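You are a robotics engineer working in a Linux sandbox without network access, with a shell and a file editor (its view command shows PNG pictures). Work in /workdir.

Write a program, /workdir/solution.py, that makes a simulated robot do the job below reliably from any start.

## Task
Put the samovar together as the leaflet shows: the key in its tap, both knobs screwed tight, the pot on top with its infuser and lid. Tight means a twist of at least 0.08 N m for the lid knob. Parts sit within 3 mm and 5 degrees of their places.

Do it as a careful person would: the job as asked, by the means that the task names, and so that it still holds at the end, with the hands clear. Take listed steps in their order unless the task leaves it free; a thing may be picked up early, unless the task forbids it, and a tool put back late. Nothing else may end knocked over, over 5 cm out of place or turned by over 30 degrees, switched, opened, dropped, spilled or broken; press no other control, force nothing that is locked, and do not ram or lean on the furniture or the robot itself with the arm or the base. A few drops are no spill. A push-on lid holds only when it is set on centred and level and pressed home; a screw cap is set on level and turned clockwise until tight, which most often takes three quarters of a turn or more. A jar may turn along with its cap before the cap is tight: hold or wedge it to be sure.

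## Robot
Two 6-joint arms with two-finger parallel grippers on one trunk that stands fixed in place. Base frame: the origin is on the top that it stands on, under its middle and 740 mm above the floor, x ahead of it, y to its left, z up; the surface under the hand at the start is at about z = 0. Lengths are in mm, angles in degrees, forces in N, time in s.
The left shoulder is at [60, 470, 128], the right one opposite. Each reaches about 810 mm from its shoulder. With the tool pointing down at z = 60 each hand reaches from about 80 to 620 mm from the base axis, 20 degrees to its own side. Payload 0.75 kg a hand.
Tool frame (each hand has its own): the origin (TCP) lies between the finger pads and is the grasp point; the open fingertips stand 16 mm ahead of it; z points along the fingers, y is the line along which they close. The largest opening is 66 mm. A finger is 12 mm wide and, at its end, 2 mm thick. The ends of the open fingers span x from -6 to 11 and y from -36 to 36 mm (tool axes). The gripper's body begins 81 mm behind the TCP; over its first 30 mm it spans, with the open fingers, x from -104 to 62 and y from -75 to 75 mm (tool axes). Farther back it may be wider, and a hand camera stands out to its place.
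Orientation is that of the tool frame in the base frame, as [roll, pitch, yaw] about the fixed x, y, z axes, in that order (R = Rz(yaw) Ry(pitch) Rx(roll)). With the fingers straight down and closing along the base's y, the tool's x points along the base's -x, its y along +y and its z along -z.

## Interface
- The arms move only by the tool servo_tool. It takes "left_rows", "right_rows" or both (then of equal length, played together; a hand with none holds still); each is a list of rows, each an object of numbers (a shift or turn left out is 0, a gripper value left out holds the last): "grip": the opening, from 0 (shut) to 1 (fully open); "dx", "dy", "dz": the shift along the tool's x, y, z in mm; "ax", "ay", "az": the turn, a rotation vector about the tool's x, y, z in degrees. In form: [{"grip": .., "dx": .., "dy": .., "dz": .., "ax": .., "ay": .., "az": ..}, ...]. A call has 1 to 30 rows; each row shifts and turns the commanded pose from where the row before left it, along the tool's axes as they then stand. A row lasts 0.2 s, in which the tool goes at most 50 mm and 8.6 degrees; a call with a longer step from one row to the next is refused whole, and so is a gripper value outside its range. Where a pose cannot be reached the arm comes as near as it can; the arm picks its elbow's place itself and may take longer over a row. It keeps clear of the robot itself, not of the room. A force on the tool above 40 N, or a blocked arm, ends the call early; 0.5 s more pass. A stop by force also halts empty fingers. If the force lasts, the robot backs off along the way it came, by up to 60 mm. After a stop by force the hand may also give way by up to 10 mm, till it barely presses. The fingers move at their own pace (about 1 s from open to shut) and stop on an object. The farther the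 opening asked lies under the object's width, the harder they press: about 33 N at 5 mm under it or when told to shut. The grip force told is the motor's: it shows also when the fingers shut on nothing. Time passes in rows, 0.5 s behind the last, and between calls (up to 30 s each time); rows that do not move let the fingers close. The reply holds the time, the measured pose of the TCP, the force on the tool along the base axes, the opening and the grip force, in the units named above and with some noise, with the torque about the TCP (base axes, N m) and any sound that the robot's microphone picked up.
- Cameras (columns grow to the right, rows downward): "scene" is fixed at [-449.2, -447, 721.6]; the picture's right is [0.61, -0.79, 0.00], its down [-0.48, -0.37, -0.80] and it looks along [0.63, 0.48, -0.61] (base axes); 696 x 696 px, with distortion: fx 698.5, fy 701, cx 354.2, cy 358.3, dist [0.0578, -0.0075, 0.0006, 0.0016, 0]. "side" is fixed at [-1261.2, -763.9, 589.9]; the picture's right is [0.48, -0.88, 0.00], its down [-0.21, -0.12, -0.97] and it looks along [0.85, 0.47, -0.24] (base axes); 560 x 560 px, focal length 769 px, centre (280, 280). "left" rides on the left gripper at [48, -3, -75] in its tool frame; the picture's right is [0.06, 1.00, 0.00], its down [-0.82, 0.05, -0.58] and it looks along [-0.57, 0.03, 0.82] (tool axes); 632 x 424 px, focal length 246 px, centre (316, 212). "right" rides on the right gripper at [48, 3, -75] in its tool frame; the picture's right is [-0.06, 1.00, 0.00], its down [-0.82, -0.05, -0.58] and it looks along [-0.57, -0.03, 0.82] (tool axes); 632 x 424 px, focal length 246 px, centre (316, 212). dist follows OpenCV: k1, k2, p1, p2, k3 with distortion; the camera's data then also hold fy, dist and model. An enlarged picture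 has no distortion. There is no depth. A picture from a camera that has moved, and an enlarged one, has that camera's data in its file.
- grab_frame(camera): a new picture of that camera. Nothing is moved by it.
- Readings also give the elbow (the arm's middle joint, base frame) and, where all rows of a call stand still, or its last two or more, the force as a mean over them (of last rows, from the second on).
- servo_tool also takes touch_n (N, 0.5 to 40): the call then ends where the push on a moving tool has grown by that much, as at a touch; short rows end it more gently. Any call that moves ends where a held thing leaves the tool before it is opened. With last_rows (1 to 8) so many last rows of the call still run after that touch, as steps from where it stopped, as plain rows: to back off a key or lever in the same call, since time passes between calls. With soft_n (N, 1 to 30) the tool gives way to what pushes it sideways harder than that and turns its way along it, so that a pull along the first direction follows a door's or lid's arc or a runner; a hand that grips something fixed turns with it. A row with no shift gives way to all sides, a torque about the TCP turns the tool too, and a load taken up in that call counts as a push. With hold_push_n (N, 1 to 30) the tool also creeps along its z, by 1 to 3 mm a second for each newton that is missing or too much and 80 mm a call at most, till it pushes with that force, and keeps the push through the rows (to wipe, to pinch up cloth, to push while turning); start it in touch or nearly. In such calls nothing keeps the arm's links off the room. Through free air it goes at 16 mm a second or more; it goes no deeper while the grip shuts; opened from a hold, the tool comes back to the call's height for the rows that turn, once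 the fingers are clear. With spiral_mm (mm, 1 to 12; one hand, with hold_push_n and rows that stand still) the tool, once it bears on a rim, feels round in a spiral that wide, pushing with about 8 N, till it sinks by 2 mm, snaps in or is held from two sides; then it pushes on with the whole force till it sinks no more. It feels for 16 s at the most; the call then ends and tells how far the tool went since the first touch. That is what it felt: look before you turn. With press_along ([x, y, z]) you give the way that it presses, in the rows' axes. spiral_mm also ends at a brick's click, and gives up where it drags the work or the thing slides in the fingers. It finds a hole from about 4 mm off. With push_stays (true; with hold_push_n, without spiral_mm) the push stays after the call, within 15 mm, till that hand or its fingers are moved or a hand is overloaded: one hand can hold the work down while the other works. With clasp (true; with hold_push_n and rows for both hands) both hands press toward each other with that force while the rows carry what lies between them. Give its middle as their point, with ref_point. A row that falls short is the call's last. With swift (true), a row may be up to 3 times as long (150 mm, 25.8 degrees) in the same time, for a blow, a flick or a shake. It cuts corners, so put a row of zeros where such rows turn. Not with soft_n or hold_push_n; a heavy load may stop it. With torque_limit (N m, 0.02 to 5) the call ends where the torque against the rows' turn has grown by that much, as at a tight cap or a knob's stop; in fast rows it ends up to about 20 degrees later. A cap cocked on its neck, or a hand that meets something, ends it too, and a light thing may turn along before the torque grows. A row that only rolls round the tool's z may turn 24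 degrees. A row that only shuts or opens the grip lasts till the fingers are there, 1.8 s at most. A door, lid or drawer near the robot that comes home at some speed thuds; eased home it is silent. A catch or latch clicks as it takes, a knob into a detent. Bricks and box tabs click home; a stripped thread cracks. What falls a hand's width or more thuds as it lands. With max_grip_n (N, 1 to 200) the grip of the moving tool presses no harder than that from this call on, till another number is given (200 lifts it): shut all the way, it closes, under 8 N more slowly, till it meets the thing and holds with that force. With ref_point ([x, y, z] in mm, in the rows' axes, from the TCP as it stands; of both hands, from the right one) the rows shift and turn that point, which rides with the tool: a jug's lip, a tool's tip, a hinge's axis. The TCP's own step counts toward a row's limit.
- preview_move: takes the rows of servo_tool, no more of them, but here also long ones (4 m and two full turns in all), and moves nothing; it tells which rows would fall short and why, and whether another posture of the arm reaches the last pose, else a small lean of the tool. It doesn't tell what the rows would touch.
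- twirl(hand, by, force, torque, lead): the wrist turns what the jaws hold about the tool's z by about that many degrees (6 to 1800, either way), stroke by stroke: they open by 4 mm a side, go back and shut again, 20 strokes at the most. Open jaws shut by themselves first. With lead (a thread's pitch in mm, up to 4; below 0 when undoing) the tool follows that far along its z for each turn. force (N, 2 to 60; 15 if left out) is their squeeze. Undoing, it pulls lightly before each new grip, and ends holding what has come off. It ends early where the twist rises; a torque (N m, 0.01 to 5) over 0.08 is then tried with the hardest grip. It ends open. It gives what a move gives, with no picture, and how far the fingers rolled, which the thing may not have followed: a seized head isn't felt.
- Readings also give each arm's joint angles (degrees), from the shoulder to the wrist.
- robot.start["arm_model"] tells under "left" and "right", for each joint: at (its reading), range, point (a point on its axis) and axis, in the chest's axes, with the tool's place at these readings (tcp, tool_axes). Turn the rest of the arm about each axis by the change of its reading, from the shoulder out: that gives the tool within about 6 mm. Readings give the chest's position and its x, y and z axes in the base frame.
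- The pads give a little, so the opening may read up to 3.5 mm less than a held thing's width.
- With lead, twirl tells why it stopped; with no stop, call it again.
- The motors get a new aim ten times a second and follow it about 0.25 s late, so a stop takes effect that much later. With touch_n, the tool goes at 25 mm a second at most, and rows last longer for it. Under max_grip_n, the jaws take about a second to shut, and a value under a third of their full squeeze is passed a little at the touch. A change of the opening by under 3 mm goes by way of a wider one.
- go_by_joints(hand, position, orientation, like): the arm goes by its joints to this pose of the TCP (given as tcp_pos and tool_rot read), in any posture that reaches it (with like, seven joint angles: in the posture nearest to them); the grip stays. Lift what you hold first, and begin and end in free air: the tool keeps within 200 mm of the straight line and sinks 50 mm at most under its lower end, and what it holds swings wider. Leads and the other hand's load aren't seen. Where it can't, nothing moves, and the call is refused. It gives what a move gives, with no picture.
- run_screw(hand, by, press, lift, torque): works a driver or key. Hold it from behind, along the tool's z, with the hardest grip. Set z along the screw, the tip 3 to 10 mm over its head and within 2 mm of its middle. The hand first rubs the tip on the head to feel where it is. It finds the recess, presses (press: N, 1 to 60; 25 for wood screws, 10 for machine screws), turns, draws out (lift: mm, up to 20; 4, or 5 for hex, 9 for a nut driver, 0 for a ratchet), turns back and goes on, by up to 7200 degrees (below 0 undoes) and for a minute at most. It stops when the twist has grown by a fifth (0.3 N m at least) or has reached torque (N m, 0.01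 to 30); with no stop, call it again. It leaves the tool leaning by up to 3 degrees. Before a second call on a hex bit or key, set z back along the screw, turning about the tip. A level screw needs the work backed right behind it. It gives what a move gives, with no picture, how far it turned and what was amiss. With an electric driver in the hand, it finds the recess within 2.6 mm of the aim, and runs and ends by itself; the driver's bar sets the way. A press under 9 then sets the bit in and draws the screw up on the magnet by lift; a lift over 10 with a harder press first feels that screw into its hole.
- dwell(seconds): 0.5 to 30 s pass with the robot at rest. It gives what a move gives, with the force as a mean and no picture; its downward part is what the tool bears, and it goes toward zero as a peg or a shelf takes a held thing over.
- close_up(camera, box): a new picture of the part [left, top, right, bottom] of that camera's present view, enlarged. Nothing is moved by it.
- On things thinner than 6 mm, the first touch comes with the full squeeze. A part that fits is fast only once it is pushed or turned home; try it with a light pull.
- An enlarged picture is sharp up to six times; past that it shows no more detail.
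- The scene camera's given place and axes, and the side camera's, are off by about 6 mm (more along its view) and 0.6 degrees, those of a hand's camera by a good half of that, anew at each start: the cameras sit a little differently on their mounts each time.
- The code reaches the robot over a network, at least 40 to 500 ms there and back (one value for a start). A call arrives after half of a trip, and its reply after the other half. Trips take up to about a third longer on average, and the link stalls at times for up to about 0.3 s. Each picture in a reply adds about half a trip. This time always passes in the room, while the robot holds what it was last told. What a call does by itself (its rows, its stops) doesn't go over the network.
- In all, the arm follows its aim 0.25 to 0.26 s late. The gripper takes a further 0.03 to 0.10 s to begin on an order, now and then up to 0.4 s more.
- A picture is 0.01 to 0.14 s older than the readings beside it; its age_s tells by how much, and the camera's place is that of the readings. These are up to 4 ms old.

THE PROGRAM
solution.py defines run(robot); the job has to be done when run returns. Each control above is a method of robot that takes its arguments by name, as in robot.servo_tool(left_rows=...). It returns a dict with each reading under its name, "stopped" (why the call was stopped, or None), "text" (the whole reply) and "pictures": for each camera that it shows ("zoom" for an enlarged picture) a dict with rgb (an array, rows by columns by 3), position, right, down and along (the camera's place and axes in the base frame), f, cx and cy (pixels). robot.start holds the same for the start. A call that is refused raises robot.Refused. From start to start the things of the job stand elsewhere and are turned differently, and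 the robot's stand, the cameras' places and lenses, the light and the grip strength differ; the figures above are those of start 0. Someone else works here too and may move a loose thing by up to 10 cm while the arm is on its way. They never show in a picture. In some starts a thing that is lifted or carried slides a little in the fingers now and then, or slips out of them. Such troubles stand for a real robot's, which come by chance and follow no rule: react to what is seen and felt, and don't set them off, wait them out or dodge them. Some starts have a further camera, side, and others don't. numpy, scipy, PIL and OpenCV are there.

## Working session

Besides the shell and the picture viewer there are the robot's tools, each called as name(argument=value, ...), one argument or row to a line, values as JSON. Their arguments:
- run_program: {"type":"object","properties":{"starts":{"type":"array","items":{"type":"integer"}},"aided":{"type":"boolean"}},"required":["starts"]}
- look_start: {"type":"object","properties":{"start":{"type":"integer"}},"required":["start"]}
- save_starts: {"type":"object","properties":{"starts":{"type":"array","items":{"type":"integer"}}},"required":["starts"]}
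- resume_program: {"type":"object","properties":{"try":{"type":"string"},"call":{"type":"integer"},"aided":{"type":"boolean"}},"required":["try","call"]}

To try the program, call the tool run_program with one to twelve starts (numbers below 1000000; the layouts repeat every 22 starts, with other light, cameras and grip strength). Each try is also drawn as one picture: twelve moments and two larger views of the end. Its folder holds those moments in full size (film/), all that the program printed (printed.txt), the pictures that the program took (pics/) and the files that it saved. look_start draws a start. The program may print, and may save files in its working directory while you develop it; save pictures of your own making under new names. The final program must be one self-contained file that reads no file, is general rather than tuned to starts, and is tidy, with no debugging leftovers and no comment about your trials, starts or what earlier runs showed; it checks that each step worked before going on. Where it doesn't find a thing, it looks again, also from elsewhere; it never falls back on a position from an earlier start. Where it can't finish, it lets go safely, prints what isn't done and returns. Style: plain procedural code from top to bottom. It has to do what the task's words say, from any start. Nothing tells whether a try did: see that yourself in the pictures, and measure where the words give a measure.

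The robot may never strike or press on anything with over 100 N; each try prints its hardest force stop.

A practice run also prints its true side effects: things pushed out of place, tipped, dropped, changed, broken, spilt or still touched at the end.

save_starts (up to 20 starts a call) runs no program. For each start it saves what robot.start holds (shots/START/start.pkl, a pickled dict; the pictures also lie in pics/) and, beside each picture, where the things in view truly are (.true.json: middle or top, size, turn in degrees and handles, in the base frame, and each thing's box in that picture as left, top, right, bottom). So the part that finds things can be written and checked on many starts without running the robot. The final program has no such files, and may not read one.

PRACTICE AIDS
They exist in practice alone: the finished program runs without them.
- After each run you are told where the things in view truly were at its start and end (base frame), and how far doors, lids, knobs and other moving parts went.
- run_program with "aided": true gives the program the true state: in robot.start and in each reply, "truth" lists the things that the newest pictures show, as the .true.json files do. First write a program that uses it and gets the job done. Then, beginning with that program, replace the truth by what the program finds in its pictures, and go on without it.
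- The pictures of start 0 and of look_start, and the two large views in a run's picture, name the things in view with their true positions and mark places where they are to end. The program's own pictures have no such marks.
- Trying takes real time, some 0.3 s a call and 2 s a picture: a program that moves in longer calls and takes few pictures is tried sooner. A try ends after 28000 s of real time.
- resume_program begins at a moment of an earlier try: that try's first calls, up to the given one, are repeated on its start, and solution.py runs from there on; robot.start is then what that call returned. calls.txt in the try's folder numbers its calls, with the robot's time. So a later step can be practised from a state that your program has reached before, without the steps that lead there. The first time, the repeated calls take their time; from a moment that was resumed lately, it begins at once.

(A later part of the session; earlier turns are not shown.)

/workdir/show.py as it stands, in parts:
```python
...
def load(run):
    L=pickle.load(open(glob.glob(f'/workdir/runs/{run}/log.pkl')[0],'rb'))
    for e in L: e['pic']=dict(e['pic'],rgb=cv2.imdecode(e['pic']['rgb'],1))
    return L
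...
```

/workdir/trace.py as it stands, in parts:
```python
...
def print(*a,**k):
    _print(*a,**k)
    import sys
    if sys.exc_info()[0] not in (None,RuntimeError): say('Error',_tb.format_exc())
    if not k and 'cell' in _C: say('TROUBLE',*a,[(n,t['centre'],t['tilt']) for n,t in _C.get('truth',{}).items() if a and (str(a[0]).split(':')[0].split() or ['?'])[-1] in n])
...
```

```bash
cd /workdir && sed -n 1,420p solution.py
```

```text
"""Puts the samovar together in the leaflet's order.

The hand cameras find each part by fitting its outline to the picture. One Kalman filter takes in
every fit and keeps the parts' poses, the cameras' mounts and the errors of the arms' readings.
Each part is gripped, measured in the hand, lowered onto its seat and checked by a further look.
Lengths are in mm, angles in degrees; a pose is a 4 x 4 matrix, a twist is (shift, turn).
"""
from functools import cache
from itertools import takewhile

import cv2
import numpy as np
from scipy.ndimage import gaussian_filter1d
from scipy.sparse.csgraph import dijkstra
from scipy.spatial import ConvexHull
from scipy.spatial.transform import Rotation


# ---------------------------------------------------------------- poses

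def rot(turn):
    """Rotation matrix of a rotation vector."""
    return cv2.Rodrigues(np.radians(np.asarray(turn, float)))[0]


def pose(shift=(0, 0, 0), turn=(0, 0, 0)):
    T = np.eye(4)
    T[:3, :3], T[:3, 3] = rot(turn), shift
    return T


def inv(T):
    back = np.eye(4)
    back[:3, :3], back[:3, 3] = T[:3, :3].T, -T[:3, :3].T @ T[:3, 3]
    return back


def twisted(T, twist):
    return T @ pose(twist[:3], twist[3:])


def between(A, B):
    """The twist, in A's axes, that takes A to B."""
    D = inv(A) @ B
    return np.r_[D[:3, 3], Rotation.from_matrix(D[:3, :3]).as_rotvec(degrees=True)]


def adjoint(T):
    """Turns a small twist of the frame T into the same motion told in T's parent frame."""
    A = np.zeros((6, 6))
    A[:3, :3] = A[3:, 3:] = T[:3, :3]
    A[:3, 3:] = np.radians(np.cross(T[:3, 3], T[:3, :3].T).T)
    return A


def moved(T, points):
    return np.asarray(points, float) @ T[:3, :3].T + T[:3, 3]


def unit(v):
    return v / np.maximum(np.linalg.norm(v, axis=-1, keepdims=True), 1e-9)


def heading(T):
    return np.degrees(np.arctan2(T[1, 0] - T[0, 1], T[0, 0] + T[1, 1]))


def lean(T):
    return round(float(np.degrees(np.arccos(np.clip(T[2, 2], -1, 1)))), 3)


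def spread(*sigmas):
    return np.diag(np.square(np.array(sigmas, float)))


def pointing(point, azimuth, tilt):
    """Tool pose with the fingers down, leaning toward the azimuth, the camera on the lower side."""
    return pose(point, (0, 0, azimuth)) @ pose(turn=(0, 180 - tilt, 0))


# ---------------------------------------------------------------- shapes of the parts

def lathe(profile, at=(0, 0, 0), turn=(0, 0, 0), weight=1.0):
    """Solid of revolution from (radius, height) corners; a third number weights a visible crease."""
    rows = np.array([(*corner, 0)[:3] for corner in profile], float)
    return dict(profile=rows[:, :2], crease=rows[:, 2], frame=pose(at, turn), weight=weight)


def block(corners, weight=1.0):
    """Convex solid; with weight 0 it only hides what lies behind it."""
    hull = ConvexHull(corners)
    ridges = [(face[k - 1], face[k - 2], f, g) for f, face in enumerate(hull.simplices)
              for k, g in enumerate(hull.neighbors[f]) if g > f]
    return dict(corners=hull.points, planes=hull.equations, ridges=ridges, frame=pose(), weight=weight)


def tube(path):
    """Bent tube through (x, z, radius) points."""
    return [lathe([(r0, 0), (r1, np.hypot(x1 - x0, z1 - z0))], (x0, 0, z0),
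                  (0, np.degrees(np.arctan2(x1 - x0, z1 - z0)), 0))
            for (x0, z0, r0), (x1, z1, r1) in zip(path, path[1:])]


def finger_edges(gap):
    """The sharp edges by which a hand camera sees its own fingers."""
    lines = np.array([[(-1.4, -0.1, 16.0), (8.2, -0.1, 16.1)], [(-1.4, -0.1, 16.0), (-19.9, 5.0, -35)],
                      [(8.2, 2.4, 16.1), (15.55, 17.75, -20)]]) + (0, gap / 2, 0)
    return [dict(lines=np.r_[lines, lines * (1, -1, 1)], frame=pose(), weight=1.0)]


def hand_solids(gap):
    tip = [(x, y, 17) for x in (-2, 9) for y in (-0.6, 3)] + [(x, y, -75) for x in (-34, 27) for y in (8, 42)]
    heel = [(x, y, z) for x, z in ((15, -40), (27, -50), (33, -75), (0, -75)) for y in (6, 45)]
    body = [(x, y, z) for x in (-104, 35) for y in (-75, 75) for z in (-81, -200)]
    return [block(body, 0)] + [block((np.array(corners) + (0, gap / 2, 0)) * (1, side, 1), 0)
                               for corners in (tip, heel) for side in (1, -1)]


HANDLE = [(0, -21.7), (5.5, -21.7), (7.7, -19.3), (7.7, 19.3), (5.5, 21.7), (0, 21.7)]
STUD = [(0, 10), (2.2, 10), (2.2, 18.7), (1.4, 19.5, .5), (0, 19.5)]
BLADE, NECK = [(7.8, 34), (15.8, 38.9), (15.8, 51), (1.5, 58.3)], [(4.4, 26), (8, 34.6)]
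HOLDER = lathe([(0, -4), (11.9, -4), (11.9, 20.8, .5), (10.9, 21.8, .5), (0, 21.8)])
KNOB = dict(
    shape=[lathe([(0, 0), (7.8, 0), (7.8, 10.7, .3), (11, 14.9, .3), (11, 24.7, .5), (8, 27.8, .5), (0, 27.8)])],
    bulk=[(0, 0, 11, 0, 28)], paint=[('dark', 6, 21)], size=11, symmetry=0,
    grip=(0, 0, 21), pad=(2, 0, 11), tilts=range(-45, 31, 5), support='lid', entry=9.3, play=0.2,
    lies=(84, 141, 180), rights=10, pinches=[((0, 0, 21), 22, range(35, 146, 5))])

# shape: solids for the cameras. bulk: upright cylinders (x, y, radius, foot, top) to keep clear of.
# paint: rings (colour, radius, height) inside the outline. size: radius of the main outline.
# symmetry: turn after which it looks the same, 0 if round. grip: the point held, pad: the same point
# in the tool's frame. seat: its place on the support. entry: height over the seat where they first meet.
# play: how far it can shift on its seat. within: how near the samovar's axis it is to end.
# lies: tilts about its x at which it rests after a fall. rights: tilt from which it drops back upright.
# propped: (tilt, roll) in which it may lean on another thing. pinches: (point, width, tilts) of grips when fallen.
PARTS = {
    'body': dict(
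        shape=[lathe([(0, 56.3), (38, 56.3), (64, 70.7), (73.9, 87.7), (78.3, 110.3), (79.3, 149.1), (79.7, 152.9),
                      (79.7, 163.7), (73, 175.1), (73, 177.4), (73.8, 183.2, .3), (69.2, 183.3, .5), (67.7, 181.2),
                      (67.7, 172.5, .5), (74.8, 161.3), (74.8, 111.4), (58, 71.3), (0, 71.3)]),
               lathe(HANDLE, (103.3, 0, 155.4), (90, 0, 0)), lathe(HANDLE, (-103.3, 0, 155.4), (90, 0, 0)),
               lathe([(0, 0), (10.9, 0), (10.9, 27), (0, 27)], (0, -115.5, 75.3), weight=2),
               lathe([(0, 74), (5.7, 74), (5.7, 100), (0, 100)], (0, 0, 90.3), (90, 0, 0), weight=2)],
        bulk=[(0, 0, 80, 0, 166), (0, 0, 75, 0, 183), (0, -95, 8, 81, 97), (0, -115.5, 11, 70, 102),
              (0, -140, 12, 55, 93)] + [(x, y, 14, 146, 164) for x in (-98, 98) for y in (-18, 0, 18)],
        paint=[('brass', 55, 150)], size=75, symmetry=360),
    'holder': dict(shape=[HOLDER], bulk=[(0, 0, 12, -4, 22)], size=14, symmetry=0),
    'tap': dict(
        shape=[lathe([(0, -30), (8, -30), (10.9, -27), (10.9, -1.2, .5), (10, 0, .5), (8, 0, .5), (6.5, -1.6, .5),
                      (5.8, -22), (0, -22)]),
               lathe([(0, -41), (5.7, -41), (5.7, -15), (0, -15)], (0, 0, -12), (90, 0, 0))],
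        bulk=[], size=11, symmetry=360, support='body', seat=(0, -115.5, 102.3)),
    'key': dict(
        shape=[lathe([(0, 0), (4.6, 0), (5.9, 1.3), (5.9, 22), (9.9, 22, .5), (9.9, 25.4, .5), (8.3, 26.9, .5),
                      (0, 26.9)])]
        + [block([(side * x, y, z) for x, z in edge for side in (1, -1) for y in (-4, 4)]) for edge in (BLADE, NECK)],
        bulk=[(0, 0, 6, 0, 22), (0, 0, 16, 22, 59)], paint=[('dark', 2, 46), ('dark', 2, 52)], size=12, symmetry=180,
        grip=(0, 0, 46), pad=(3, 0, 9), tilts=range(-20, 31, 5),
        support='tap', seat=(0, 0, -22), entry=22,
        lies=(99,), propped=[(60, 0), (80, 0), (118, 0), (75, 90), (108, 90)], rights=-1,
        pinches=[((0, 0, 46), 31.6, range(50, 111, 5)), ((0, 0, 23.5), 19.8, range(80, 121, 10)),
                 ((0, 0, 9), 11.8, range(80, 131, 10))]),
    'lid': dict(
        shape=[lathe([(22.1, 0), (65.5, 0), (67.5, 2.4), (67.5, 7.5), (73.5, 7.5, .3), (73.5, 9, .5),
                      (72.4, 10.2, .5), (38, 10.2, .5), (29, 22.2, .5), (25, 22.2, .5), (25, 42.2, .5),
                      (24, 43.2, .5), (22, 43.2, .5), (22, 10, .3), (22.1, 0)]),
               lathe(STUD, (55.7, 0, 0), weight=2), lathe(STUD, (-55.7, 0, 0), weight=2),
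               lathe([(0, 10), (6.9, 10, .5), (6.9, 16.3, .5), (3.8, 19.7, .5), (0, 19.7)], (0, -55.7, 0), weight=2)],
        bulk=[(0, 0, 73.5, 0, 10), (0, 0, 33, 10, 20), (0, 0, 25, 20, 43), (0, -55.7, 7, 10, 20)],
        paint=[('brass', 48, 10), ('brass', 66, 10)], size=73, symmetry=360,
        grip=(0, 0, 35), pad=(3, 0, 8), tilts=range(0, 36, 5),
        support='body', seat=(0, 0, 176.3), entry=7.5, play=2, within=1.2,
        lies=(9,), rights=20, pinches=[((0, 0, 35), 50, range(0, 41, 5))]),
    'left knob': dict(KNOB, seat=(-55.7, 0, 10.2)),
    'right knob': dict(KNOB, seat=(55.7, 0, 10.2)),
    'crown': dict(
        shape=[lathe([(25.7, 0), (28.5, 0, .5), (28.5, 18.8), (39.1, 18.8), (40.9, 22.1, .5), (40.9, 38.7, .5),
                      (39.8, 39.7, .5), (38.8, 39.7, .5), (37.8, 38.7, .5), (37.8, 22.6), (25.7, 22.6, .5),
                      (25.7, 0, .5)])],
        bulk=[(0, 0, 28.5, 0, 19), (0, 0, 41, 19, 40)], paint=[('brass', 33, 27)], size=41, symmetry=0,
        grip=(0, 39.3, 33), pad=(3, 0, 9), tilts=range(0, 41, 5),
        support='lid', seat=(0, 0, 21.4), entry=22, play=0.7,
        lies=(18, 61, 90, 180), rights=88,
        pinches=[((0, 39.3, 33), 3.1, range(15, 51, 5)), ((0, 0, 9), 57, range(100, 146, 5))]),
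    'pot': dict(
        shape=[lathe([(0, 0), (28.5, 0), (29.7, 2.7), (44, 34.7), (44.9, 47.3), (42.2, 58.1), (27.3, 71, .5),
                      (27.3, 79.9, .3), (24.1, 79.9, .5), (24.1, 67.5), (40, 50), (25, 4), (0, 4)])]
        + tube([(40.6, 30.1, 9.5), (60.1, 41.75, 6.5), (63.25, 59.5, 5.5), (70.6, 70.75, 4.5)])
        + tube([(-40.6, 58, 4.3), (-60.75, 62, 4.3), (-68.75, 56, 4.3), (-68.9, 40, 4.3), (-59.5, 35.25, 4.5),
                (-42.5, 30.6, 4.4)]),
        bulk=[(0, 0, 30, 0, 15), (0, 0, 45, 15, 62), (0, 0, 27.3, 62, 80), (55, 0, 10, 25, 62), (68, 0, 8, 45, 76),
              (-52, 0, 8, 28, 66), (-66, 0, 8, 32, 66)],
        paint=[('white', 35, 64)], size=45, symmetry=360,
        grip=(0, 0, 77), pad=(3, 0, 12), tilts=range(10, 51, 5),
        support='crown', seat=(0, 0, 22.6), entry=17, play=2, within=1.5,
        lies=(66, -66, 95, -95), rights=15, pinches=[((0, 0, 77), 54.6, range(20, 71, 5))]),
    'infuser': dict(
        shape=[lathe([(0, 0), (21, 0), (23, 2.5), (23, 43.3), (27.2, 43.3), (27.2, 44.5, .5), (21.9, 44.5, .5),
                      (20.7, 43.2, .5), (20.7, 3, .3), (0, 3)])],
        bulk=[(0, 0, 23, 0, 43), (0, 0, 27.2, 43, 44.5)], paint=[('grey', 24.5, 44.5)], size=27, symmetry=0,
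        grip=(0, 0, 44), pad=(3, 0, 5), tilts=range(10, 51, 5),
        support='pot', seat=(0, 0, 37.6), entry=43.3, play=1.1,
        lies=(15, 83, 180), rights=20,
        pinches=[((0, 0, 44), 54.4, range(35, 91, 5)), ((0, 0, 8), 46, range(125, 146, 5))]),
    'pot lid': dict(
        shape=[lathe([(0, 0), (19, 0), (19, 6.5), (27.5, 6.5, .5), (27.5, 8.7, .5), (18, 12), (4.2, 15.5, .3),
                      (4.2, 18.5), (5, 18.5), (7.3, 21.5), (7.3, 30, .5), (4.6, 32.4, .5), (0, 32.4)])],
        bulk=[(0, 0, 19, 0, 6), (0, 0, 27.5, 6, 12), (0, 0, 7.3, 12, 33)],
        paint=[('white', 20, 11), ('blue', 3, 27)], size=27, symmetry=0,
        grip=(0, 0, 26), pad=(3, 0, 9), tilts=range(10, 51, 5),
        support='infuser', seat=(0, 0, 37.8), entry=6.5, play=1.7, within=2,
        lies=(20, 134), rights=65,
        pinches=[((0, 0, 26), 14.6, range(0, 51, 5)), ((0, 0, 7.6), 55, range(80, 136, 5))]),
}
TRAY_FLOOR, HOLDER_FLOOR = 4.2, 8.2
FALLEN = 25  # a part that leans more than this has to be stood up
THREAD = 3.0  # a knob stands this much over its seat before it is screwed down
HANDS = ('left', 'right')
SIDE = dict(left=1, right=-1)
OTHER = dict(left='right', right='left')


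# ---------------------------------------------------------------- outlines in a picture
# An edge point is a row: place (3), direction along the edge (3), outward normal (3), weight.

def line_points(a, b, normal, step):
    count = int(round(np.linalg.norm(b - a) / step))
    share = (np.arange(count) + 0.5) / max(count, 1)
    return np.c_[a + share[:, None] * (b - a), np.tile(np.r_[unit(b - a), normal, 1], (count, 1))]


def lathe_edges(solid, eye, step):
    profile = solid['profile']
    run = np.diff(profile, axis=0)
    normals = unit(np.c_[run[:, 1], -run[:, 0]])
    away, bearing = np.hypot(*eye[:2]), np.arctan2(eye[1], eye[0])
    rows = []
    for i, (r, z) in enumerate(profile):
        if r < 0.1 or (i == len(run) and np.allclose(profile[0], profile[-1])):
            continue
        count = int(np.clip(2 * np.pi * r / step, 12, 240))
        angle = (np.arange(count) + 0.5) * 2 * np.pi / count
        sides = normals[i - 1], normals[i % len(run)]
        before, after = [n[0] * (away * np.cos(angle) - r) + n[1] * (eye[2] - z) > 0 for n in sides]
        weight = np.where(before != after, 1.0, solid['crease'][i] * (before & after))
        n, c, s, one = unit(sum(sides)), np.cos(angle + bearing), np.sin(angle + bearing), np.ones(count)
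        rows.append(np.c_[r * c, r * s, z * one, -s, c, 0 * one, n[0] * c, n[0] * s, n[1] * one, weight][weight > 0])
    for a, b, n in zip(profile, profile[1:], normals):
        grazing = (a @ n - n[1] * eye[2]) / (n[0] * away + 1e-12)
        if abs(grazing) < 1:
            for angle in (bearing + np.arccos(grazing), bearing - np.arccos(grazing)):
                plane = np.array([(np.cos(angle), np.sin(angle), 0), (0, 0, 1)])
                rows.append(line_points(a @ plane, b @ plane, n @ plane, step))
    return rows


def solid_edges(solid, eye, step):
    if 'profile' in solid:
        return lathe_edges(solid, eye, step)
    if 'lines' in solid:
        return [line_points(a, b, np.zeros(3), step) for a, b in solid['lines']]
    normals = solid['planes'][:, :3]
    front = normals @ eye + solid['planes'][:, 3] > 0
    return [line_points(solid['corners'][a], solid['corners'][b], unit(normals[f] + normals[g]), step)
            for a, b, f, g in solid['ridges'] if front[f] != front[g]]


def hides(solid, points, eye):
    """Which points the solid hides from the eye; both are given in the solid's frame."""
    rays = eye - points
    if 'lines' in solid:
        return np.zeros(len(points), bool)
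    if 'planes' in solid:
        slope = rays @ solid['planes'][:, :3].T + 1e-12
        t = -(points @ solid['planes'][:, :3].T + solid['planes'][:, 3]) / slope
        return np.where(slope < 0, t, 0).max(1, initial=0) < np.where(slope > 0, t, 1).min(1, initial=1)
    corner, run = solid['profile'][:-1], np.diff(solid['profile'], axis=0)
    nr, nz = unit(np.c_[run[:, 1], -run[:, 0]]).T
    level = corner[:, 0] * nr + corner[:, 1] * nz
    u, v = level - nz * points[:, 2:], -nz * rays[:, 2:]
    a = nr ** 2 * (rays[:, :2] ** 2).sum(1)[:, None] - v * v + 1e-12
    b = nr ** 2 * (points[:, :2] * rays[:, :2]).sum(1)[:, None] - u * v
    c = nr ** 2 * (points[:, :2] ** 2).sum(1)[:, None] - u * u
    root = np.sqrt(np.maximum(b * b - a * c, 0))
    hit = np.zeros(len(points), bool)
    for t in ((root - b) / a, (-root - b) / a):
        r = np.hypot(points[:, :1] + t * rays[:, :1], points[:, 1:2] + t * rays[:, 1:2])
        z = points[:, 2:] + t * rays[:, 2:]
        share = ((r - corner[:, 0]) * run[:, 0] + (z - corner[:, 1]) * run[:, 1]) / (run ** 2).sum(1)
        hit |= ((t > 0) & (t < 1) & (share >= 0) & (share <= 1) & (abs(r * nr + z * nz - level) < 0.01)).any(1)
    return hit


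def pixel(picture, points):
    return points[..., :2] / np.maximum(points[..., 2:], 1e-3) * picture['f'] + (picture['cx'], picture['cy'])


def in_view(picture, points, screens):
    """Which points (camera frame) lie in the picture and behind none of the (shape, pose) screens."""
    at = pixel(picture, points)
    seen = (points[:, 2] > 10) & (at > 3).all(1) & (at < np.array(picture['rgb'].shape[1::-1]) - 3).all(1)
    for shape, T in screens:
        for solid in shape:
            back = inv(T @ solid['frame'])
            seen[seen] = ~hides(solid, moved(back, points[seen]), back[:3, 3])
    return seen


def outline(picture, shape, T, screens=(), spacing=5):
    """Visible edge points of a shape at the pose T in the camera frame: places, directions, weights."""
    rows = [np.zeros((0, 10))]
    for solid in shape:
        frame = solid['frame']
        eye = inv(T @ frame)[:3, 3]
        middle = (0, 0, solid['profile'][:, 1].mean() if 'profile' in solid else 0)
        for edge in solid_edges(solid, eye, spacing * np.linalg.norm(eye - middle) / picture['f']):
            rows.append(np.c_[moved(frame, edge[:, :3]), edge[:, 3:6] @ frame[:3, :3].T,
                              edge[:, 6:9] @ frame[:3, :3].T, edge[:, 9] * solid['weight']])
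    edges = np.vstack(rows)
    edges = edges[in_view(picture, moved(T, edges[:, :3] + 0.2 * edges[:, 6:9]), [(shape, T), *screens])]
    return edges[:, :3], edges[:, 3:6], edges[:, 9]


def project_edges(picture, T, points, directions):
    """Pixels and normals of edge points, and how far a twist of the shape shifts them along the normals."""
    seen = moved(T, points)
    at = pixel(picture, seen)
    along = unit(pixel(picture, seen + 0.05 * directions @ T[:3, :3].T) - at)
    normal = np.c_[-along[:, 1], along[:, 0]]
    slope = np.c_[normal, -(normal * seen[:, :2]).sum(1) / seen[:, 2]] * picture['f'] / seen[:, 2:] @ T[:3, :3]
    return at, normal, np.c_[slope, np.radians(np.cross(points, slope))]


def reduced(picture, factor):
    """The picture made smaller, with the logarithm of its colours."""
    rgb = cv2.resize(picture['rgb'], None, fx=1 / factor, fy=1 / factor, interpolation=cv2.INTER_AREA)
    return dict(rgb=rgb, log=np.log(rgb.astype(np.float32) + 25), f=picture['f'] / factor,
                cx=picture['cx'] / factor, cy=picture['cy'] / factor)


def edges_across(picture, at, normal, reach):
    """Offsets and strengths (0 to 1) of the picture's edges on short lines across the outline."""
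    steps = np.arange(-reach - 4, reach + 5)[:, None]
    colours = 0
    for aside in range(-2, 3):
        line = (at[:, None] - 0.5 + aside * normal[:, None, ::-1] * (1, -1) + steps * normal[:, None]).astype('f4')
        colours += cv2.remap(picture['log'], line, None, cv2.INTER_LINEAR, borderMode=cv2.BORDER_REPLICATE) / 5
    slope = np.linalg.norm(gaussian_filter1d(colours, 0.9, axis=1, order=1), axis=2)[:, 4:-4]
    before, here, after = slope[:, :-2], slope[:, 1:-1], slope[:, 2:]
    peak = (here > before) & (here >= after)
    height = peak * np.maximum(here - 0.6 * gaussian_filter1d(slope, 3, axis=1)[:, 1:-1] - 0.002, 0)
    offset = np.arange(1 - reach, reach) + peak * 0.5 * (before - after) / np.minimum(before - 2 * here + after, -1e-9)
    return offset, height / (height + 0.015)


def best_twist(strength, slopes, gain, doubt, blur, prior, so_far):
    """Evolves random twists toward the one that lays the outline on the strongest edges."""
    rng = np.random.default_rng(0)
    twists = rng.multivariate_normal(np.zeros(6), doubt, 1200, check_valid='ignore')
    some = rng.permutation(len(gain))[:400]
    strength, slopes, gain = strength[some], slopes[some], gain[some] * len(gain) / len(some)
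    middle = strength.shape[1] // 2
    while blur > 0.7:
        soft = strength.copy()
        for k in range(1, min(int(2.5 * blur) + 1, middle)):
            fade = np.exp(-0.5 * (k / blur) ** 2)
            soft[:, k:] = np.maximum(soft[:, k:], fade * strength[:, :-k])
            soft[:, :-k] = np.maximum(soft[:, :-k], fade * strength[:, k:])
        soft[:, [0, -1]] = 0
        for _ in range(2):
            column = np.clip(np.rint(twists @ slopes.T).astype(int) + middle, 0, 2 * middle)
            total = twists + so_far
            merit = soft[np.arange(len(some)), column] @ gain - 0.5 * (total @ prior * total).sum(1)
            best = twists[np.argsort(-merit)[:120]]
            a, b, c = best[rng.integers(120, size=(3, 1080))]
            twists = np.r_[best, a + (b - c) * rng.uniform(0.1, 0.6, (1080, 1))]
        blur *= 0.7
    return twists[0]


def fit(picture, shape, T, doubt, screens, search=None):
    """Fits a shape expected at T (camera frame) with the covariance doubt, from coarse to fine.

    Returns the twist from T to the fit, its covariance and the share of the outline found.
    """
    prior = np.linalg.inv(doubt)
    search = doubt if search is None else np.linalg.inv(prior + np.linalg.inv(search))
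    twist, sharp_rounds = np.zeros(6), 0
    for _ in range(6):
        now = twisted(T, twist)
        points, directions, weight = outline(picture, shape, now, screens)
        if len(points) < 15:
            return np.zeros(6), doubt, 0.0
        slopes = project_edges(picture, now, points, directions)[2]
        stray = np.sqrt((slopes @ search * slopes).sum(1).mean())
        factor = int(np.clip(stray / 7, 1, 4))
        small, stray = reduced(picture, factor), stray / factor
        at, normal, slopes = project_edges(small, now, points, directions)
        offset, strength = edges_across(small, at, normal, int(np.clip(3 * stray + 4, 6, 60)))
        gain = weight * min(1, 150 / weight.sum())
        step = np.zeros(6)
        if stray > 1.2:
            step = best_twist(strength, slopes, gain, search, max(stray / 3, 1), prior, twist)
        for blur in (1.5, 1.2, 1, 0.8, 0.8, 0.8, 0.8):
            miss = offset - (slopes @ step)[:, None]
            match = strength * np.exp(-0.5 * (miss / blur) ** 2)
            trust = 4 * gain / (match.sum(1) + 0.1)
            known = (slopes.T * trust * match.sum(1)) @ slopes + prior
            step += np.linalg.solve(known, slopes.T @ (trust * (match * miss).sum(1)) - prior @ (twist + step))
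        twist = between(T, twisted(now, step))
        sharp_rounds += factor == 1
        if sharp_rounds > 1 and stray < 3:
            break
        search = np.linalg.inv(known) + search * min(0.15, (2.5 / stray) ** 2) * (stray > 4)
    return twist, np.linalg.inv(known), weight @ match.max(1) / weight.sum()


# ---------------------------------------------------------------- the arms' geometry

LINKS = (0, 305.9, 300, 0, 199.75, 0)
```

```bash
cd /workdir && tail -8 runs/037_start225/calls.txt | cut -c1-220; wc -l runs/037_start225/calls.txt; ls shots | head -30; f=$(ls shots/0/*.true.json shots/0/pics/*.true.json 2>/dev/null | head -1); echo $f; python -c "
import json,sys
d=json.load(open('$f'))
print(json.dumps(d)[:2500])"
```

```text
792 1382.4 s close_up
793 1383.0 s close_up
794 1383.5 s close_up
795 1384.1 s close_up
796 1384.7 s close_up
797 1385.4 s close_up
798 1389.3 s servo_tool
799 1392.9 s servo_tool
799 runs/037_start225/calls.txt
0
1
10
11
12
13
14
15
16
17
18
19
2
20
21
22
23
24
25
26
27
28
29
3
30
31
32
33
34
35
shots/0/pics/000_left.true.json
{"time_s": 0.0, "things": [{"name": "brass samovar", "centre": [208.0, 15.0, 92.0], "size": [223.0, 231.0, 183.0], "yaw": -90.0, "tilt": 0, "foot_top_z": [0.0, 183.0], "box": [0, 0, 251, 134]}, {"name": "tap key", "centre": [74.0, 215.0, 38.0], "size": [34.0, 20.0, 59.0], "yaw": -86.0, "tilt": 0, "foot_top_z": [8.0, 67.0]}, {"name": "samovar lid", "centre": [220.0, 279.0, 26.0], "size": [146.0, 146.0, 43.0], "yaw": -86.0, "tilt": 0, "foot_top_z": [4.0, 47.0], "box": [346, 0, 481, 70]}, {"name": "samovar crown", "centre": [93.0, -288.0, 24.0], "size": [81.0, 81.0, 40.0], "yaw": -86.0, "tilt": 0, "foot_top_z": [4.0, 44.0]}, {"name": "flowered samovar pot", "centre": [253.0, -244.0, 44.0], "size": [154.0, 89.0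, 80.0], "yaw": -86.0, "tilt": 0, "foot_top_z": [4.0, 84.0]}, {"name": "tea infuser", "centre": [142.0, -191.0, 26.0], "size": [54.0, 54.0, 44.0], "yaw": -86.0, "tilt": 0, "foot_top_z": [4.0, 49.0]}, {"name": "china pot lid", "centre": [183.0, -315.0, 21.0], "size": [55.0, 55.0, 33.0], "yaw": -86.0, "tilt": 0, "foot_top_z": [4.0, 37.0]}, {"name": "lid knob", "centre": [82.0, 330.0, 18.0], "size": [22.0, 22.0, 28.0], "yaw": -86.0, "tilt": 0, "foot_top_z": [4.0, 32.0]}, {"name": "lid knob", "centre": [85.0, 275.0, 18.0], "size": [22.0, 22.0, 28.0], "yaw": -86.0, "tilt": 0, "foot_top_z": [4.0, 32.0]}, {"name": "samovar leaflet", "centre": [488.0, 320.0, 133.0], "size": [420.0, 193.0, 265.0], "yaw": -104.0, "tilt": 0, "foot_top_z": [0.0, 265.0], "box": [237, 111, 558, 384]}, {"name": "green tray", "centre": [170.0, 276.0, 15.0], "size": [210.0, 290.0, 30.0], "yaw": -86.0, "tilt": 0, "foot_top_z": [0.0, 30.0], "box": [317, 0, 510, 93]}, {"name": "green tray", "centre": [171.0, -248.0, 7.0], "size": [210.0, 290.0, 13.0], "yaw": -86.0, "tilt": 0, "foot_top_z": [0.0, 13.0]}]}
```

```bash
cd /workdir && sed -n 420,900p solution.py
```

```text
LINKS = (0, 305.9, 300, 0, 199.75, 0)
AXES = np.eye(3)[[2, 1, 1, 2, 1, 2]]
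LOWEST = np.array([-125, -86, 14, -150, 14, -168])
HIGHEST = np.array([125, 76, 160, 150, 121, 168])


def arm_frames(arm, joints):
    """The frames of the six joints by the readings; the last is the tool's."""
    frames, T = [], pose(arm['shoulder'])
    for angle, axis, length in zip(joints, AXES, LINKS):
        frames.append(T @ pose(turn=angle * axis))
        T = frames[-1] @ pose((0, 0, length))
    return frames


def arm_slopes(frames):
    """Twist of the tool for one degree of each joint."""
    back = inv(frames[-1])
    return np.array([adjoint(back @ frame)[:, 3:] @ axis for frame, axis in zip(frames, AXES)]).T


def arm_joints(arm, T):
    """Joint angles, with elbow and wrist up, that bring the tool to T or stretch toward it."""
    upper, fore = LINKS[1:3]
    x, y, z = T[:3, 3] - LINKS[4] * T[:3, 2] - arm['shoulder']
    elbow = np.arccos(min(1, (x * x + y * y + z * z - upper ** 2 - fore ** 2) / (2 * upper * fore)))
    shoulder = np.arctan2(np.hypot(x, y), z) - np.arctan2(fore * np.sin(elbow), upper + fore * np.cos(elbow))
    waist, shoulder, elbow = np.degrees([np.arctan2(y, x), shoulder, elbow])
    R = (rot((0, 0, waist)) @ rot((0, shoulder + elbow, 0))).T @ T[:3, :3]
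    wrist = np.arctan2(R[1, 2], R[0, 2]), np.arccos(np.clip(R[2, 2], -1, 1)), np.arctan2(R[2, 1], -R[2, 0])
    return np.r_[waist, shoulder, elbow, np.degrees(wrist)]


def read_tool(reply, hand):
    turn = Rotation.from_euler('xyz', reply[hand + '_tool_rot'], degrees=True).as_rotvec(degrees=True)
    return pose(reply[hand + '_tcp_pos'], turn)


def read_camera(picture):
    axes = Rotation.from_matrix(np.array([picture['right'], picture['down'], picture['along']]).T)
    return pose(picture['position'], axes.as_rotvec(degrees=True))


# ---------------------------------------------------------------- what is known, and how well
# Each thing has a pose in its parent's frame and six entries in one common covariance.
# A hand's six entries are the errors of its joint readings.

THINGS = list(PARTS) + [hand + role for hand in HANDS for role in ('', ' stand', ' camera')]
PLAY = spread(0.25, 0.12, 0.2, 0.6, 0.6, 1.2)  # what a push on the hand may change in the joints, unread
FLOOR = np.array([(x, y, 0) for x in range(20, 381, 10) for y in range(-250, 251, 10)], float)  # between the arms
SLOT = {name: slice(6 * i, 6 * i + 6) for i, name in enumerate(THINGS)}


def new_cell(robot):
    cell = dict(robot=robot, reply=robot.start, pose={}, parent={}, doubt=np.zeros((6 * len(THINGS),) * 2),
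                lost={}, failed=[], emptied=[], tried=[], bare=np.zeros(len(FLOOR), bool),
                task=None, width=0, share=1, mishaps=0)
    for hand in HANDS:
        tool = read_tool(robot.start, hand)
        shoulder = np.add(robot.start['arm_model'][hand]['point'][1], robot.start['chest position'])
        arm = cell[hand] = dict(shoulder=shoulder, command=tool, error=np.zeros(6), way=np.zeros(6),
                                gap=robot.start[hand + '_finger_gap'], measured=False,
                                mount=inv(tool) @ read_camera(robot.start['pictures'][hand]))
        arm['joints'] = arm_joints(arm, tool)
        loosen(cell, hand, spread(1.5, 1.2, 1.5, 2.5, 2.2, 2.2))
        base = adjoint(pose(shoulder))
        set_thing(cell, hand + ' stand', None, pose(), base @ spread(3, 3, 3, 0.7, 0.7, 0.3) @ base.T)
        set_thing(cell, hand + ' camera', hand, arm['mount'], spread(2.6, 2.6, 5, 0.35, 0.35, 0.35))
    return cell


def set_thing(cell, name, parent, T, doubt):
    cell['pose'][name], cell['parent'][name] = T, parent
    cell['doubt'][SLOT[name]] = 0
    cell['doubt'][:, SLOT[name]] = 0
    loosen(cell, name, doubt)


def loosen(cell, name, doubt):
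    cell['doubt'][SLOT[name], SLOT[name]] += doubt


def locate(cell, name):
    """Pose of a thing over the table, and its twist for a change of each entry of the filter."""
    if name is None:
        return pose(), np.zeros((6, len(cell['doubt'])))
    if name in HANDS:
        frames = arm_frames(cell[name], cell[name]['joints'] + cell[name]['error'])
        parent, T, own = name + ' stand', frames[-1], arm_slopes(frames)
    else:
        parent, T, own = cell['parent'][name], cell['pose'][name], np.eye(6)
    above, slopes = locate(cell, parent)
    slopes = adjoint(inv(T)) @ slopes
    slopes[:, SLOT[name]] += own
    return above @ T, slopes


def where(cell, name):
    return locate(cell, name)[0]


def relative(cell, origin, name):
    """Like locate, but in the frame of another thing."""
    (A, a_slopes), (B, b_slopes) = locate(cell, origin), locate(cell, name)
    return inv(A) @ B, b_slopes - adjoint(inv(B) @ A) @ a_slopes


def hand_over(cell, name, parent, doubt):
    """Makes a thing ride with another parent from where it is now."""
    T, slopes = relative(cell, parent, name)
    change = np.eye(len(cell['doubt']))
    change[SLOT[name]] = slopes
    cell['doubt'] = change @ cell['doubt'] @ change.T
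    cell['pose'][name], cell['parent'][name] = T, parent
    loosen(cell, name, doubt)


def learn(cell, slopes, expected, twist, left):
    """Kalman update: a pose with the covariance expected was found off by twist, with the covariance left."""
    gain = cell['doubt'] @ slopes.T @ np.linalg.inv(expected)
    doubt = cell['doubt'] - gain @ (expected - left) @ gain.T
    cell['doubt'] = (doubt + doubt.T) / 2
    change = gain @ twist
    for name in cell['pose']:
        cell['pose'][name] = twisted(cell['pose'][name], change[SLOT[name]])
    for hand in HANDS:
        cell[hand]['error'] += change[SLOT[hand]]


def note_joints(cell, hand, T):
    """Takes in a reading of the tool; play and sag make the errors drift as the joints move."""
    joints = arm_joints(cell[hand], T)
    travel = np.abs(joints - cell[hand]['joints'])
    loosen(cell, hand, np.diag((np.minimum(travel, 1) * 0.0008 + travel * 0.0003) * (1, 1, 1, 2, 2, 5)))
    cell[hand]['joints'] = joints


def is_known(cell, name):
    return name is None or name in HANDS or (name in cell['pose'] and is_known(cell, cell['parent'][name]))


def is_loose(cell, name):
    return name in cell['pose'] and cell['parent'][name] is None


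def parts_known(cell):
    return [name for name in PARTS if is_known(cell, name)]


def rides_on(cell, name, carrier):
    while name is not None and name != carrier:
        name = cell['parent'].get(name)
    return name == carrier


# ---------------------------------------------------------------- seeing

GOOD_FIT, SURE_FIT = 0.34, 0.52  # shares of an outline that lie on edges


def photo(cell, hand, middle=None, radius=0):
    """A picture from a hand camera: the whole view, or a close-up of a ball (camera frame)."""
    if middle is None:
        picture = cell['robot'].grab_frame(camera=hand)['pictures'][hand]
    else:
        whole = cell['robot'].start['pictures'][hand]
        size = np.array(whole['rgb'].shape[1::-1])
        depth = max(middle[2], 30)
        share = radius * whole['f'] * max(np.linalg.norm(middle), 30) / depth ** 2 / (size[1] / 2)
        half = np.clip(share, 1 / 6, 1) * size / 2
        centre = np.clip(pixel(whole, middle), half, size - half)
        box = [int(round(v)) for v in (*(centre - half), *(centre + half))]
        picture = cell['robot'].close_up(camera=hand, box=box)['pictures']['zoom']
    note_joints(cell, hand, read_camera(picture) @ inv(cell[hand]['mount']))
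    return picture


def in_holder(cell, name):
    """Whether a part is the key standing in its holder."""
    if name != 'key' or not is_loose(cell, name) or lean(cell['pose'][name]) > FALLEN:
        return False
    return 'holder' not in cell['pose'] or bool(np.hypot(*between(where(cell, 'holder'), where(cell, name))[:2]) < 14)


def shape_of(cell, name):
    return PARTS[name]['shape'] + [HOLDER] * in_holder(cell, name)


def screens_for(cell, hand, name):
    """The hands and the other parts, as (shape, pose) in a camera's frame."""
    view = inv(where(cell, hand + ' camera'))
    screens = [(hand_solids(cell[h]['gap']), view @ where(cell, h)) for h in HANDS]
    for other in parts_known(cell):
        if other != name and {other, name} not in ({'tap', 'body'}, {'key', 'holder'}):
            screens.append((shape_of(cell, other), view @ where(cell, other)))
    if name == 'tap':
        screens.append((PARTS['body']['shape'][:1], view @ where(cell, 'body')))
    return screens


def sight_doubt(T, middle, across, along, turn):
    """Covariance of a twist of T: across and along the line of sight to a point, and a turn about that point."""
    sight = unit(inv(T)[:3, 3] - middle)
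    doubt = np.eye(6) * turn ** 2
    doubt[:3, :3] = across ** 2 * np.eye(3) + along ** 2 * np.outer(sight, sight)
    return adjoint(pose(middle)) @ doubt @ adjoint(pose(middle)).T


def middle_of(name):
    """Middle and radius of a ball round the main outline of a part."""
    radii, heights = PARTS[name]['shape'][0]['profile'].T
    top = max([heights.max()] + [bulk[4] for bulk in PARTS[name]['bulk']])
    wide = max([radii.max()] + [np.hypot(x, y) + r for x, y, r, _, _ in PARTS[name]['bulk']])
    return np.array([0, 0, (heights.min() + top) / 2]), max(wide, (top - heights.min()) / 2)


def match_part(cell, hand, picture, name, search=None):
    """Fits a part where it is expected. Returns the share found and the arguments for learn."""
    T, slopes = relative(cell, hand + ' camera', name)
    middle = middle_of(name)[0]
    distance, vague = np.linalg.norm(moved(T, middle)), 0.15 / PARTS[name]['size']
    model = sight_doubt(T, middle, 0.15 + 0.001 * distance, distance * (0.002 + vague), 0.15 + np.degrees(vague))
    expected = slopes @ cell['doubt'] @ slopes.T + model
    twist, left, share = fit(picture, shape_of(cell, name), T, expected, screens_for(cell, hand, name), search)
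    return share, (slopes, expected, twist, left)


def held_doubt(name, scale):
    """Covariance of a part's sliding and swinging about the point where it is held."""
    about = adjoint(pose(PARTS[name].get('grip', (0, 0, 0))))
    return scale ** 2 * about @ spread(1, 1, 1, 2, 2, 2 if PARTS[name]['symmetry'] else 0.01) @ about.T


def share_visible(cell, hand, name):
    """How much of a part's outline a hand camera should see."""
    whole = cell['robot'].start['pictures'][hand]
    T = relative(cell, hand + ' camera', name)[0]
    shape = shape_of(cell, name)
    endless = dict(whole, rgb=np.broadcast_to(0, (4000, 4000, 3)), cx=2000, cy=2000)
    seen = outline(whole, shape, T, screens_for(cell, hand, name), 2)[2].sum()
    return seen / max(outline(endless, shape, T, (), 2)[2].sum(), 1)


def close_up(cell, hand, name):
    """A picture of a part, with room for the doubt about its place."""
    T, slopes = relative(cell, hand + ' camera', name)
    middle, radius = middle_of(name)
    stray = np.sqrt(np.trace((slopes @ cell['doubt'] @ slopes.T)[:3, :3]))
    return photo(cell, hand, moved(T, middle), max(radius + 2 * stray + 5, 55))


def look(cell, hand, name, enough=0.3):
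    """Measures a part in a close-up: True if seen as expected, False if not there, None if out of sight."""
    visible = share_visible(cell, hand, name)
    if visible < enough:
        return None
    picture = close_up(cell, hand, name)
    share, finding = match_part(cell, hand, picture, name)
    if share < SURE_FIT and (visible > 0.4 or share < GOOD_FIT):
        doubt = cell['doubt'].copy()
        loosen(cell, hand, PLAY)
        loosen(cell, name, held_doubt(name, 1.2) if name != 'body' else spread(1.2, 1.2, 0, 0, 0, 2))
        wider = match_part(cell, hand, picture, name)
        if wider[0] > share + 0.1:
            share, finding = wider
        else:
            cell['doubt'] = doubt
    if share > GOOD_FIT:
        learn(cell, *finding)
    return bool(share > GOOD_FIT)


def measure_load(cell, hand, name):
    """Measures the part in the hand; if it fits worse than before, it may have slid or swung. False if not seen."""
    loosen(cell, name, held_doubt(name, 0.3))
    picture, pad = close_up(cell, hand, name), np.array(PARTS[name]['pad'])
    T, doubt, up, trials = cell['pose'][name], cell['doubt'], where(cell, hand)[2, :3], []
    changes = [(pose(), 0), (pose(), 1.5), (pose(), 4)]
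    changes += [(pose(pad, (0, swing, 0)) @ pose(-pad), 3) for swing in (-15, 15, -30, 30, -48, 48)]
    changes += [(pose(rise * up + (aside, 0, 0)), 3) for rise in (-8, 0, 7, 12, 17) for aside in (-6, 0, 6)]
    for change, slide in changes:
        cell['pose'][name], cell['doubt'] = change @ T, doubt.copy()
        loosen(cell, name, held_doubt(name, slide))
        share, finding = match_part(cell, hand, picture, name)
        merit = share - 0.07 * (slide > 0) - 0.005 * slide - 0.0005 * np.linalg.norm(between(pose(), change))
        trials.append((merit, share, finding, cell['pose'][name], cell['doubt']))
        if trials[0][1] > cell['share'] - 0.05:
            break
    _, share, finding, cell['pose'][name], cell['doubt'] = max(trials, key=lambda trial: trial[0])
    if share > GOOD_FIT:
        learn(cell, *finding)
        cell['share'] = max(share, SURE_FIT + 0.02)
    return bool(share > GOOD_FIT)


def look_at_fingers(cell, hand):
    """Measures how the camera sits on the hand."""
    picture = photo(cell, hand, moved(inv(cell[hand]['mount']), (0, 0, -5)), 48)
    T, slopes = relative(cell, hand + ' camera', hand)
    expected = slopes @ cell['doubt'] @ slopes.T + spread(0.15, 0.1, 0.2, 0.2, 0.2, 0.2)
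    twist, left, share = fit(picture, finger_edges(cell[hand]['gap']), T, expected, ())
    if share > 0.7:
        learn(cell, slopes, expected, twist, left)
    return share > 0.7


def colour_masks(picture):
    r, g, b = cv2.GaussianBlur(picture['rgb'], (0, 0), 0.8).astype(float).transpose(2, 0, 1) + 1
    most, least = np.max([r, g, b], 0), np.min([r, g, b], 0)
    green = (g > 1.04 * r) & (g > 1.02 * b)
    return dict(green=green, brass=(b < 0.6 * g) & (g < 1.15 * r), blue=b > 1.1 * r,
                white=(least > 0.6 * most) & (most > 95) & ~green, grey=(least > 0.55 * most) & (g < 1.1 * r),
                dark=(most < 110) & (least > 0.5 * most) & (g < 1.1 * r))


def sample(image, at):
    size = np.array(image.shape[1::-1])
    column, row = np.moveaxis(np.clip(at, 0, size - 1).astype(int), -1, 0)
    return image[row, column]


def ring(radius, height, count=12):
    angle = np.arange(count) * 2 * np.pi / count
    return np.c_[radius * np.cos(angle), radius * np.sin(angle), np.full(count, height)]


def corners_of(name):
    """Points that span a part."""
    return np.vstack([moved(solid['frame'], np.vstack([ring(r, z, 24) for r, z in solid['profile']])
                            if 'profile' in solid else solid['corners']) for solid in PARTS[name]['shape']])


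def resting(name, T, spot, corners):
    """The pose T shifted so that the part's middle is over a spot and the lowest of the corners level with it."""
    return pose(np.subtract(spot, (*moved(T, middle_of(name)[0])[:2], moved(T, corners)[:, 2].min()))) @ T


def ways_to_rest(cell, name):
    """The poses over the table's origin to search for: upright and, once a part has been lost, fallen over."""
    poses = [pose((0, 0, dict(body=0, key=HOLDER_FLOOR).get(name, TRAY_FLOOR)))]
    if name in cell['lost']:
        corners = corners_of(name)
        for tilt, roll in [(tilt, 0) for tilt in PARTS[name]['lies']] + PARTS[name].get('propped', []):
            fallen = pose(turn=(tilt, 0, 0)) @ pose(turn=(0, 0, roll))
            poses += [resting(name, pose(turn=(0, 0, turn)) @ fallen, (0, 0, TRAY_FLOOR / 2), corners)
                      for turn in range(0, 360, 15 if 30 < abs(tilt) < 180 else 45)]
    return poses


def paint_share(picture, masks, name, T, shifts, free):
    """For a part at T (camera frame) with each of the shifts, the share of its paint that has the right colour."""
    shares = []
    for colour, radius, height in PARTS[name]['paint']:
        points = moved(T, shifts[:, None] + ring(radius, height))
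        seen = sample(free, pixel(picture, points)) & (points[..., 2] > 30)
        shares.append((sample(masks[colour], pixel(picture, points)) & seen).sum(1) / np.maximum(seen.sum(1), 8))
    return shares


def edge_maps(picture):
    """For eight directions, how near each pixel is to an edge across that direction."""
    smooth = cv2.GaussianBlur(reduced(picture, 1)['log'], (0, 0), 1)
    dx, dy = cv2.Sobel(smooth, -1, 1, 0) / 8, cv2.Sobel(smooth, -1, 0, 1) / 8
    slopes = np.array([np.linalg.norm(dx * np.cos(a) + dy * np.sin(a), axis=2) for a in np.arange(8) * np.pi / 8])
    maps = []
    for slope in slopes:
        edge = slope / (slope + 0.04) * (slope > 0.9 * slopes.max(0))
        near = cv2.GaussianBlur(cv2.dilate(edge.astype('f4'), np.ones((3, 3))), (0, 0), 1)
        maps.append(near - 0.7 * cv2.GaussianBlur(near, (0, 0), 6))
    return np.dstack(maps)


def edge_share(picture, maps, shape, T, screens, shifts):
    """How well the outline lies on edges when the shape is shifted by each of the shifts."""
    points, directions, weight = outline(picture, shape, T, screens, 3)
    normal = project_edges(picture, T, points, directions)[1]
    way = np.rint(np.arctan2(normal[:, 1], normal[:, 0]) * 8 / np.pi).astype(int) % 8
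    near = sample(maps, pixel(picture, moved(T, shifts[:, None] + points)))
    return near[:, np.arange(len(way)), way] @ weight / (weight.sum() + 10)


def is_taken(cell, name, places):
    """Which places (x, y) on the table belong to the robot or to another part."""
    taken = [((0, 0), 65)] + [(cell[hand]['shoulder'][:2], 65) for hand in HANDS]
    for other in parts_known(cell):
        if other != name and is_loose(cell, other) and {other, name} != {'key', 'holder'}:
            apart = PARTS[other]['size'] + PARTS[name]['size'] * ('propped' not in PARTS[name])
            taken.append((moved(where(cell, other), middle_of(other)[0])[:2], 0.8 * apart))
    return np.any([np.linalg.norm(places - middle, axis=1) < radius for middle, radius in taken], 0)


def likely_poses(cell, hand, picture, name, squares):
    """Poses at which a picture may show the part on these 40 mm squares of the table, the likeliest first."""
    view, screens = inv(where(cell, hand + ' camera')), screens_for(cell, hand, name)
    rows, columns = np.indices(picture['rgb'].shape[:2])
    rays = np.c_[columns.ravel() - picture['cx'], rows.ravel() - picture['cy'], np.full(rows.size, picture['f'])]
    free = in_view(picture, rays * 150 / picture['f'], screens[HANDS.index(hand):][:1]).reshape(rows.shape)
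    masks, maps, rests = colour_masks(picture), edge_maps(picture), ways_to_rest(cell, name)
    shape = PARTS[name]['shape']
    core = [solid for solid in shape if 'profile' in solid and not solid['frame'][:3, 3].any()]
    core += [HOLDER] * (name == 'key' and 'holder' not in cell['pose'])
    grid = np.array([(x, y, 0) for x in np.arange(-19, 20, 2) for y in np.arange(-19, 20, 2)], float)
    found = []
    for x, y in squares:
        if np.linalg.norm(moved(view, (x, y, 0))) > 254 + 3 * PARTS[name]['size']:
            continue
        steps = grid[~is_taken(cell, name, grid[:, :2] + (x, y))]
        for rest in rests:
            T, shifts = view @ pose((x, y, 0)) @ rest, steps @ rest[:3, :3]
            shares = paint_share(picture, masks, name, T, shifts, free)
            solids, share = (shape, shares[0]) if lean(rest) else (core, np.min(shares, 0))
            good = share > 0.55
            if good.any():
                merit = edge_share(picture, maps, solids, T, screens, shifts[good]) * share[good]
                found.append((merit.max(), pose(steps[good][merit.argmax()] + (x, y, 0)) @ rest))
    return [T for merit, T in sorted(found, key=lambda item: -item[0]) if merit > 0.04]


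def three_apart(poses, measure, least):
    """The first three poses that differ by at least so much in a measure."""
    kept = []
    for T in poses:
        if len(kept) < 3 and all(np.linalg.norm(measure(T) - measure(other)) > least for other in kept):
            kept.append(T)
    return kept


def likely_headings(cell, hand, picture, name, search):
    """Turns of a part, its round core fitted first, at which the rest of it lies best on edges."""
    T, screens = relative(cell, hand + ' camera', name)[0], screens_for(cell, hand, name)
    shape = shape_of(cell, name)
    rest = [solid for solid in shape if 'profile' not in solid or solid['frame'][:3, 3].any()]
    core = [solid for solid in shape if all(solid is not other for other in rest)]
    if name != 'key':
        T = twisted(T, fit(picture, core, T, search, screens)[0])
    small = reduced(picture, 2)
    maps, turns = edge_maps(small), np.arange(0, PARTS[name]['symmetry'], 4)
    merit = np.array([edge_share(small, maps, rest, twisted(T, (0, 0, 0, 0, 0, turn)), screens + [(core, T)],
                                 np.zeros((1, 3)))[0] for turn in turns])
    merit[(merit < np.roll(merit, 1)) | (merit < np.roll(merit, -1))] = -1
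    return turns[np.argsort(-merit)[:3]]


def suppose(cell, hand, name, guess):
    """Enters a guessed pose of a loose part, and returns how widely to search round it."""
    middle = middle_of(name)[0]
    set_thing(cell, name, None, guess, spread(40, 40, 0.3, 0.05, 0.05, 8 if PARTS[name]['symmetry'] else 0.01))
    if lean(guess):
        level = adjoint(inv(guess) @ pose(moved(guess, middle)))
        set_thing(cell, name, None, guess, level @ spread(40, 40, 4, 8, 8, 8) @ level.T)
    elif name != 'body' and not in_holder(cell, name):
        loosen(cell, name, spread(0, 0, 5 if name == 'key' else 3, 0, 0, 0))
    turn = 7 if lean(guess) else 3
    T = relative(cell, hand + ' camera', name)[0]
    return sight_doubt(T, middle, 2.5, 0.04 * np.linalg.norm(moved(T, middle)), turn) + spread(0, 0, 0, 0, 0, 4)


def confirm(cell, hand, name, guess):
    """Takes a close-up of a likely pose, and keeps the part there if it fits well; in doubt, as upright."""
    middle, radius = middle_of(name)
    seen = moved(inv(where(cell, hand + ' camera')) @ guess, middle)
    picture, guesses = photo(cell, hand, seen, max(radius + 15, 55)), [guess]
    if name in cell['lost']:
        small = reduced(picture, max(picture['f'] / seen[2] / 1.6, 1))
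        poses = likely_poses(cell, hand, small, name, [moved(guess, middle)[:2]]) + guesses
        guesses = [T for T in poses if not lean(T)][:1] + three_apart(filter(lean, poses), lambda T: T[:3, :3], 0.7)
    if PARTS[name]['symmetry'] and not lean(guesses[0]):
        turns = likely_headings(cell, hand, picture, name, suppose(cell, hand, name, guesses[0]))
        guesses[:1] = [guesses[0] @ pose(turn=(0, 0, turn)) for turn in turns]
    trials = []
    for guess in guesses:
        share, finding = match_part(cell, hand, picture, name, suppose(cell, hand, name, guess))
        T = relative(cell, hand + ' camera', name)[0]
        length = outline(picture, shape_of(cell, name), T, screens_for(cell, hand, name))[2].sum()
        trials.append(((share - 0.3) * length, share, finding, guess))
    trials.sort(key=lambda trial: -trial[0])
    _, share, finding, guess = next((t for t in trials if not lean(t[3]) and t[1] > trials[0][1] - 0.07), trials[0])
    suppose(cell, hand, name, guess)
    if share < (SURE_FIT if PARTS[name]['size'] < 20 else GOOD_FIT + 0.07) or share_visible(cell, hand, name) < 0.6:
        forget(cell, name)
        return False
```

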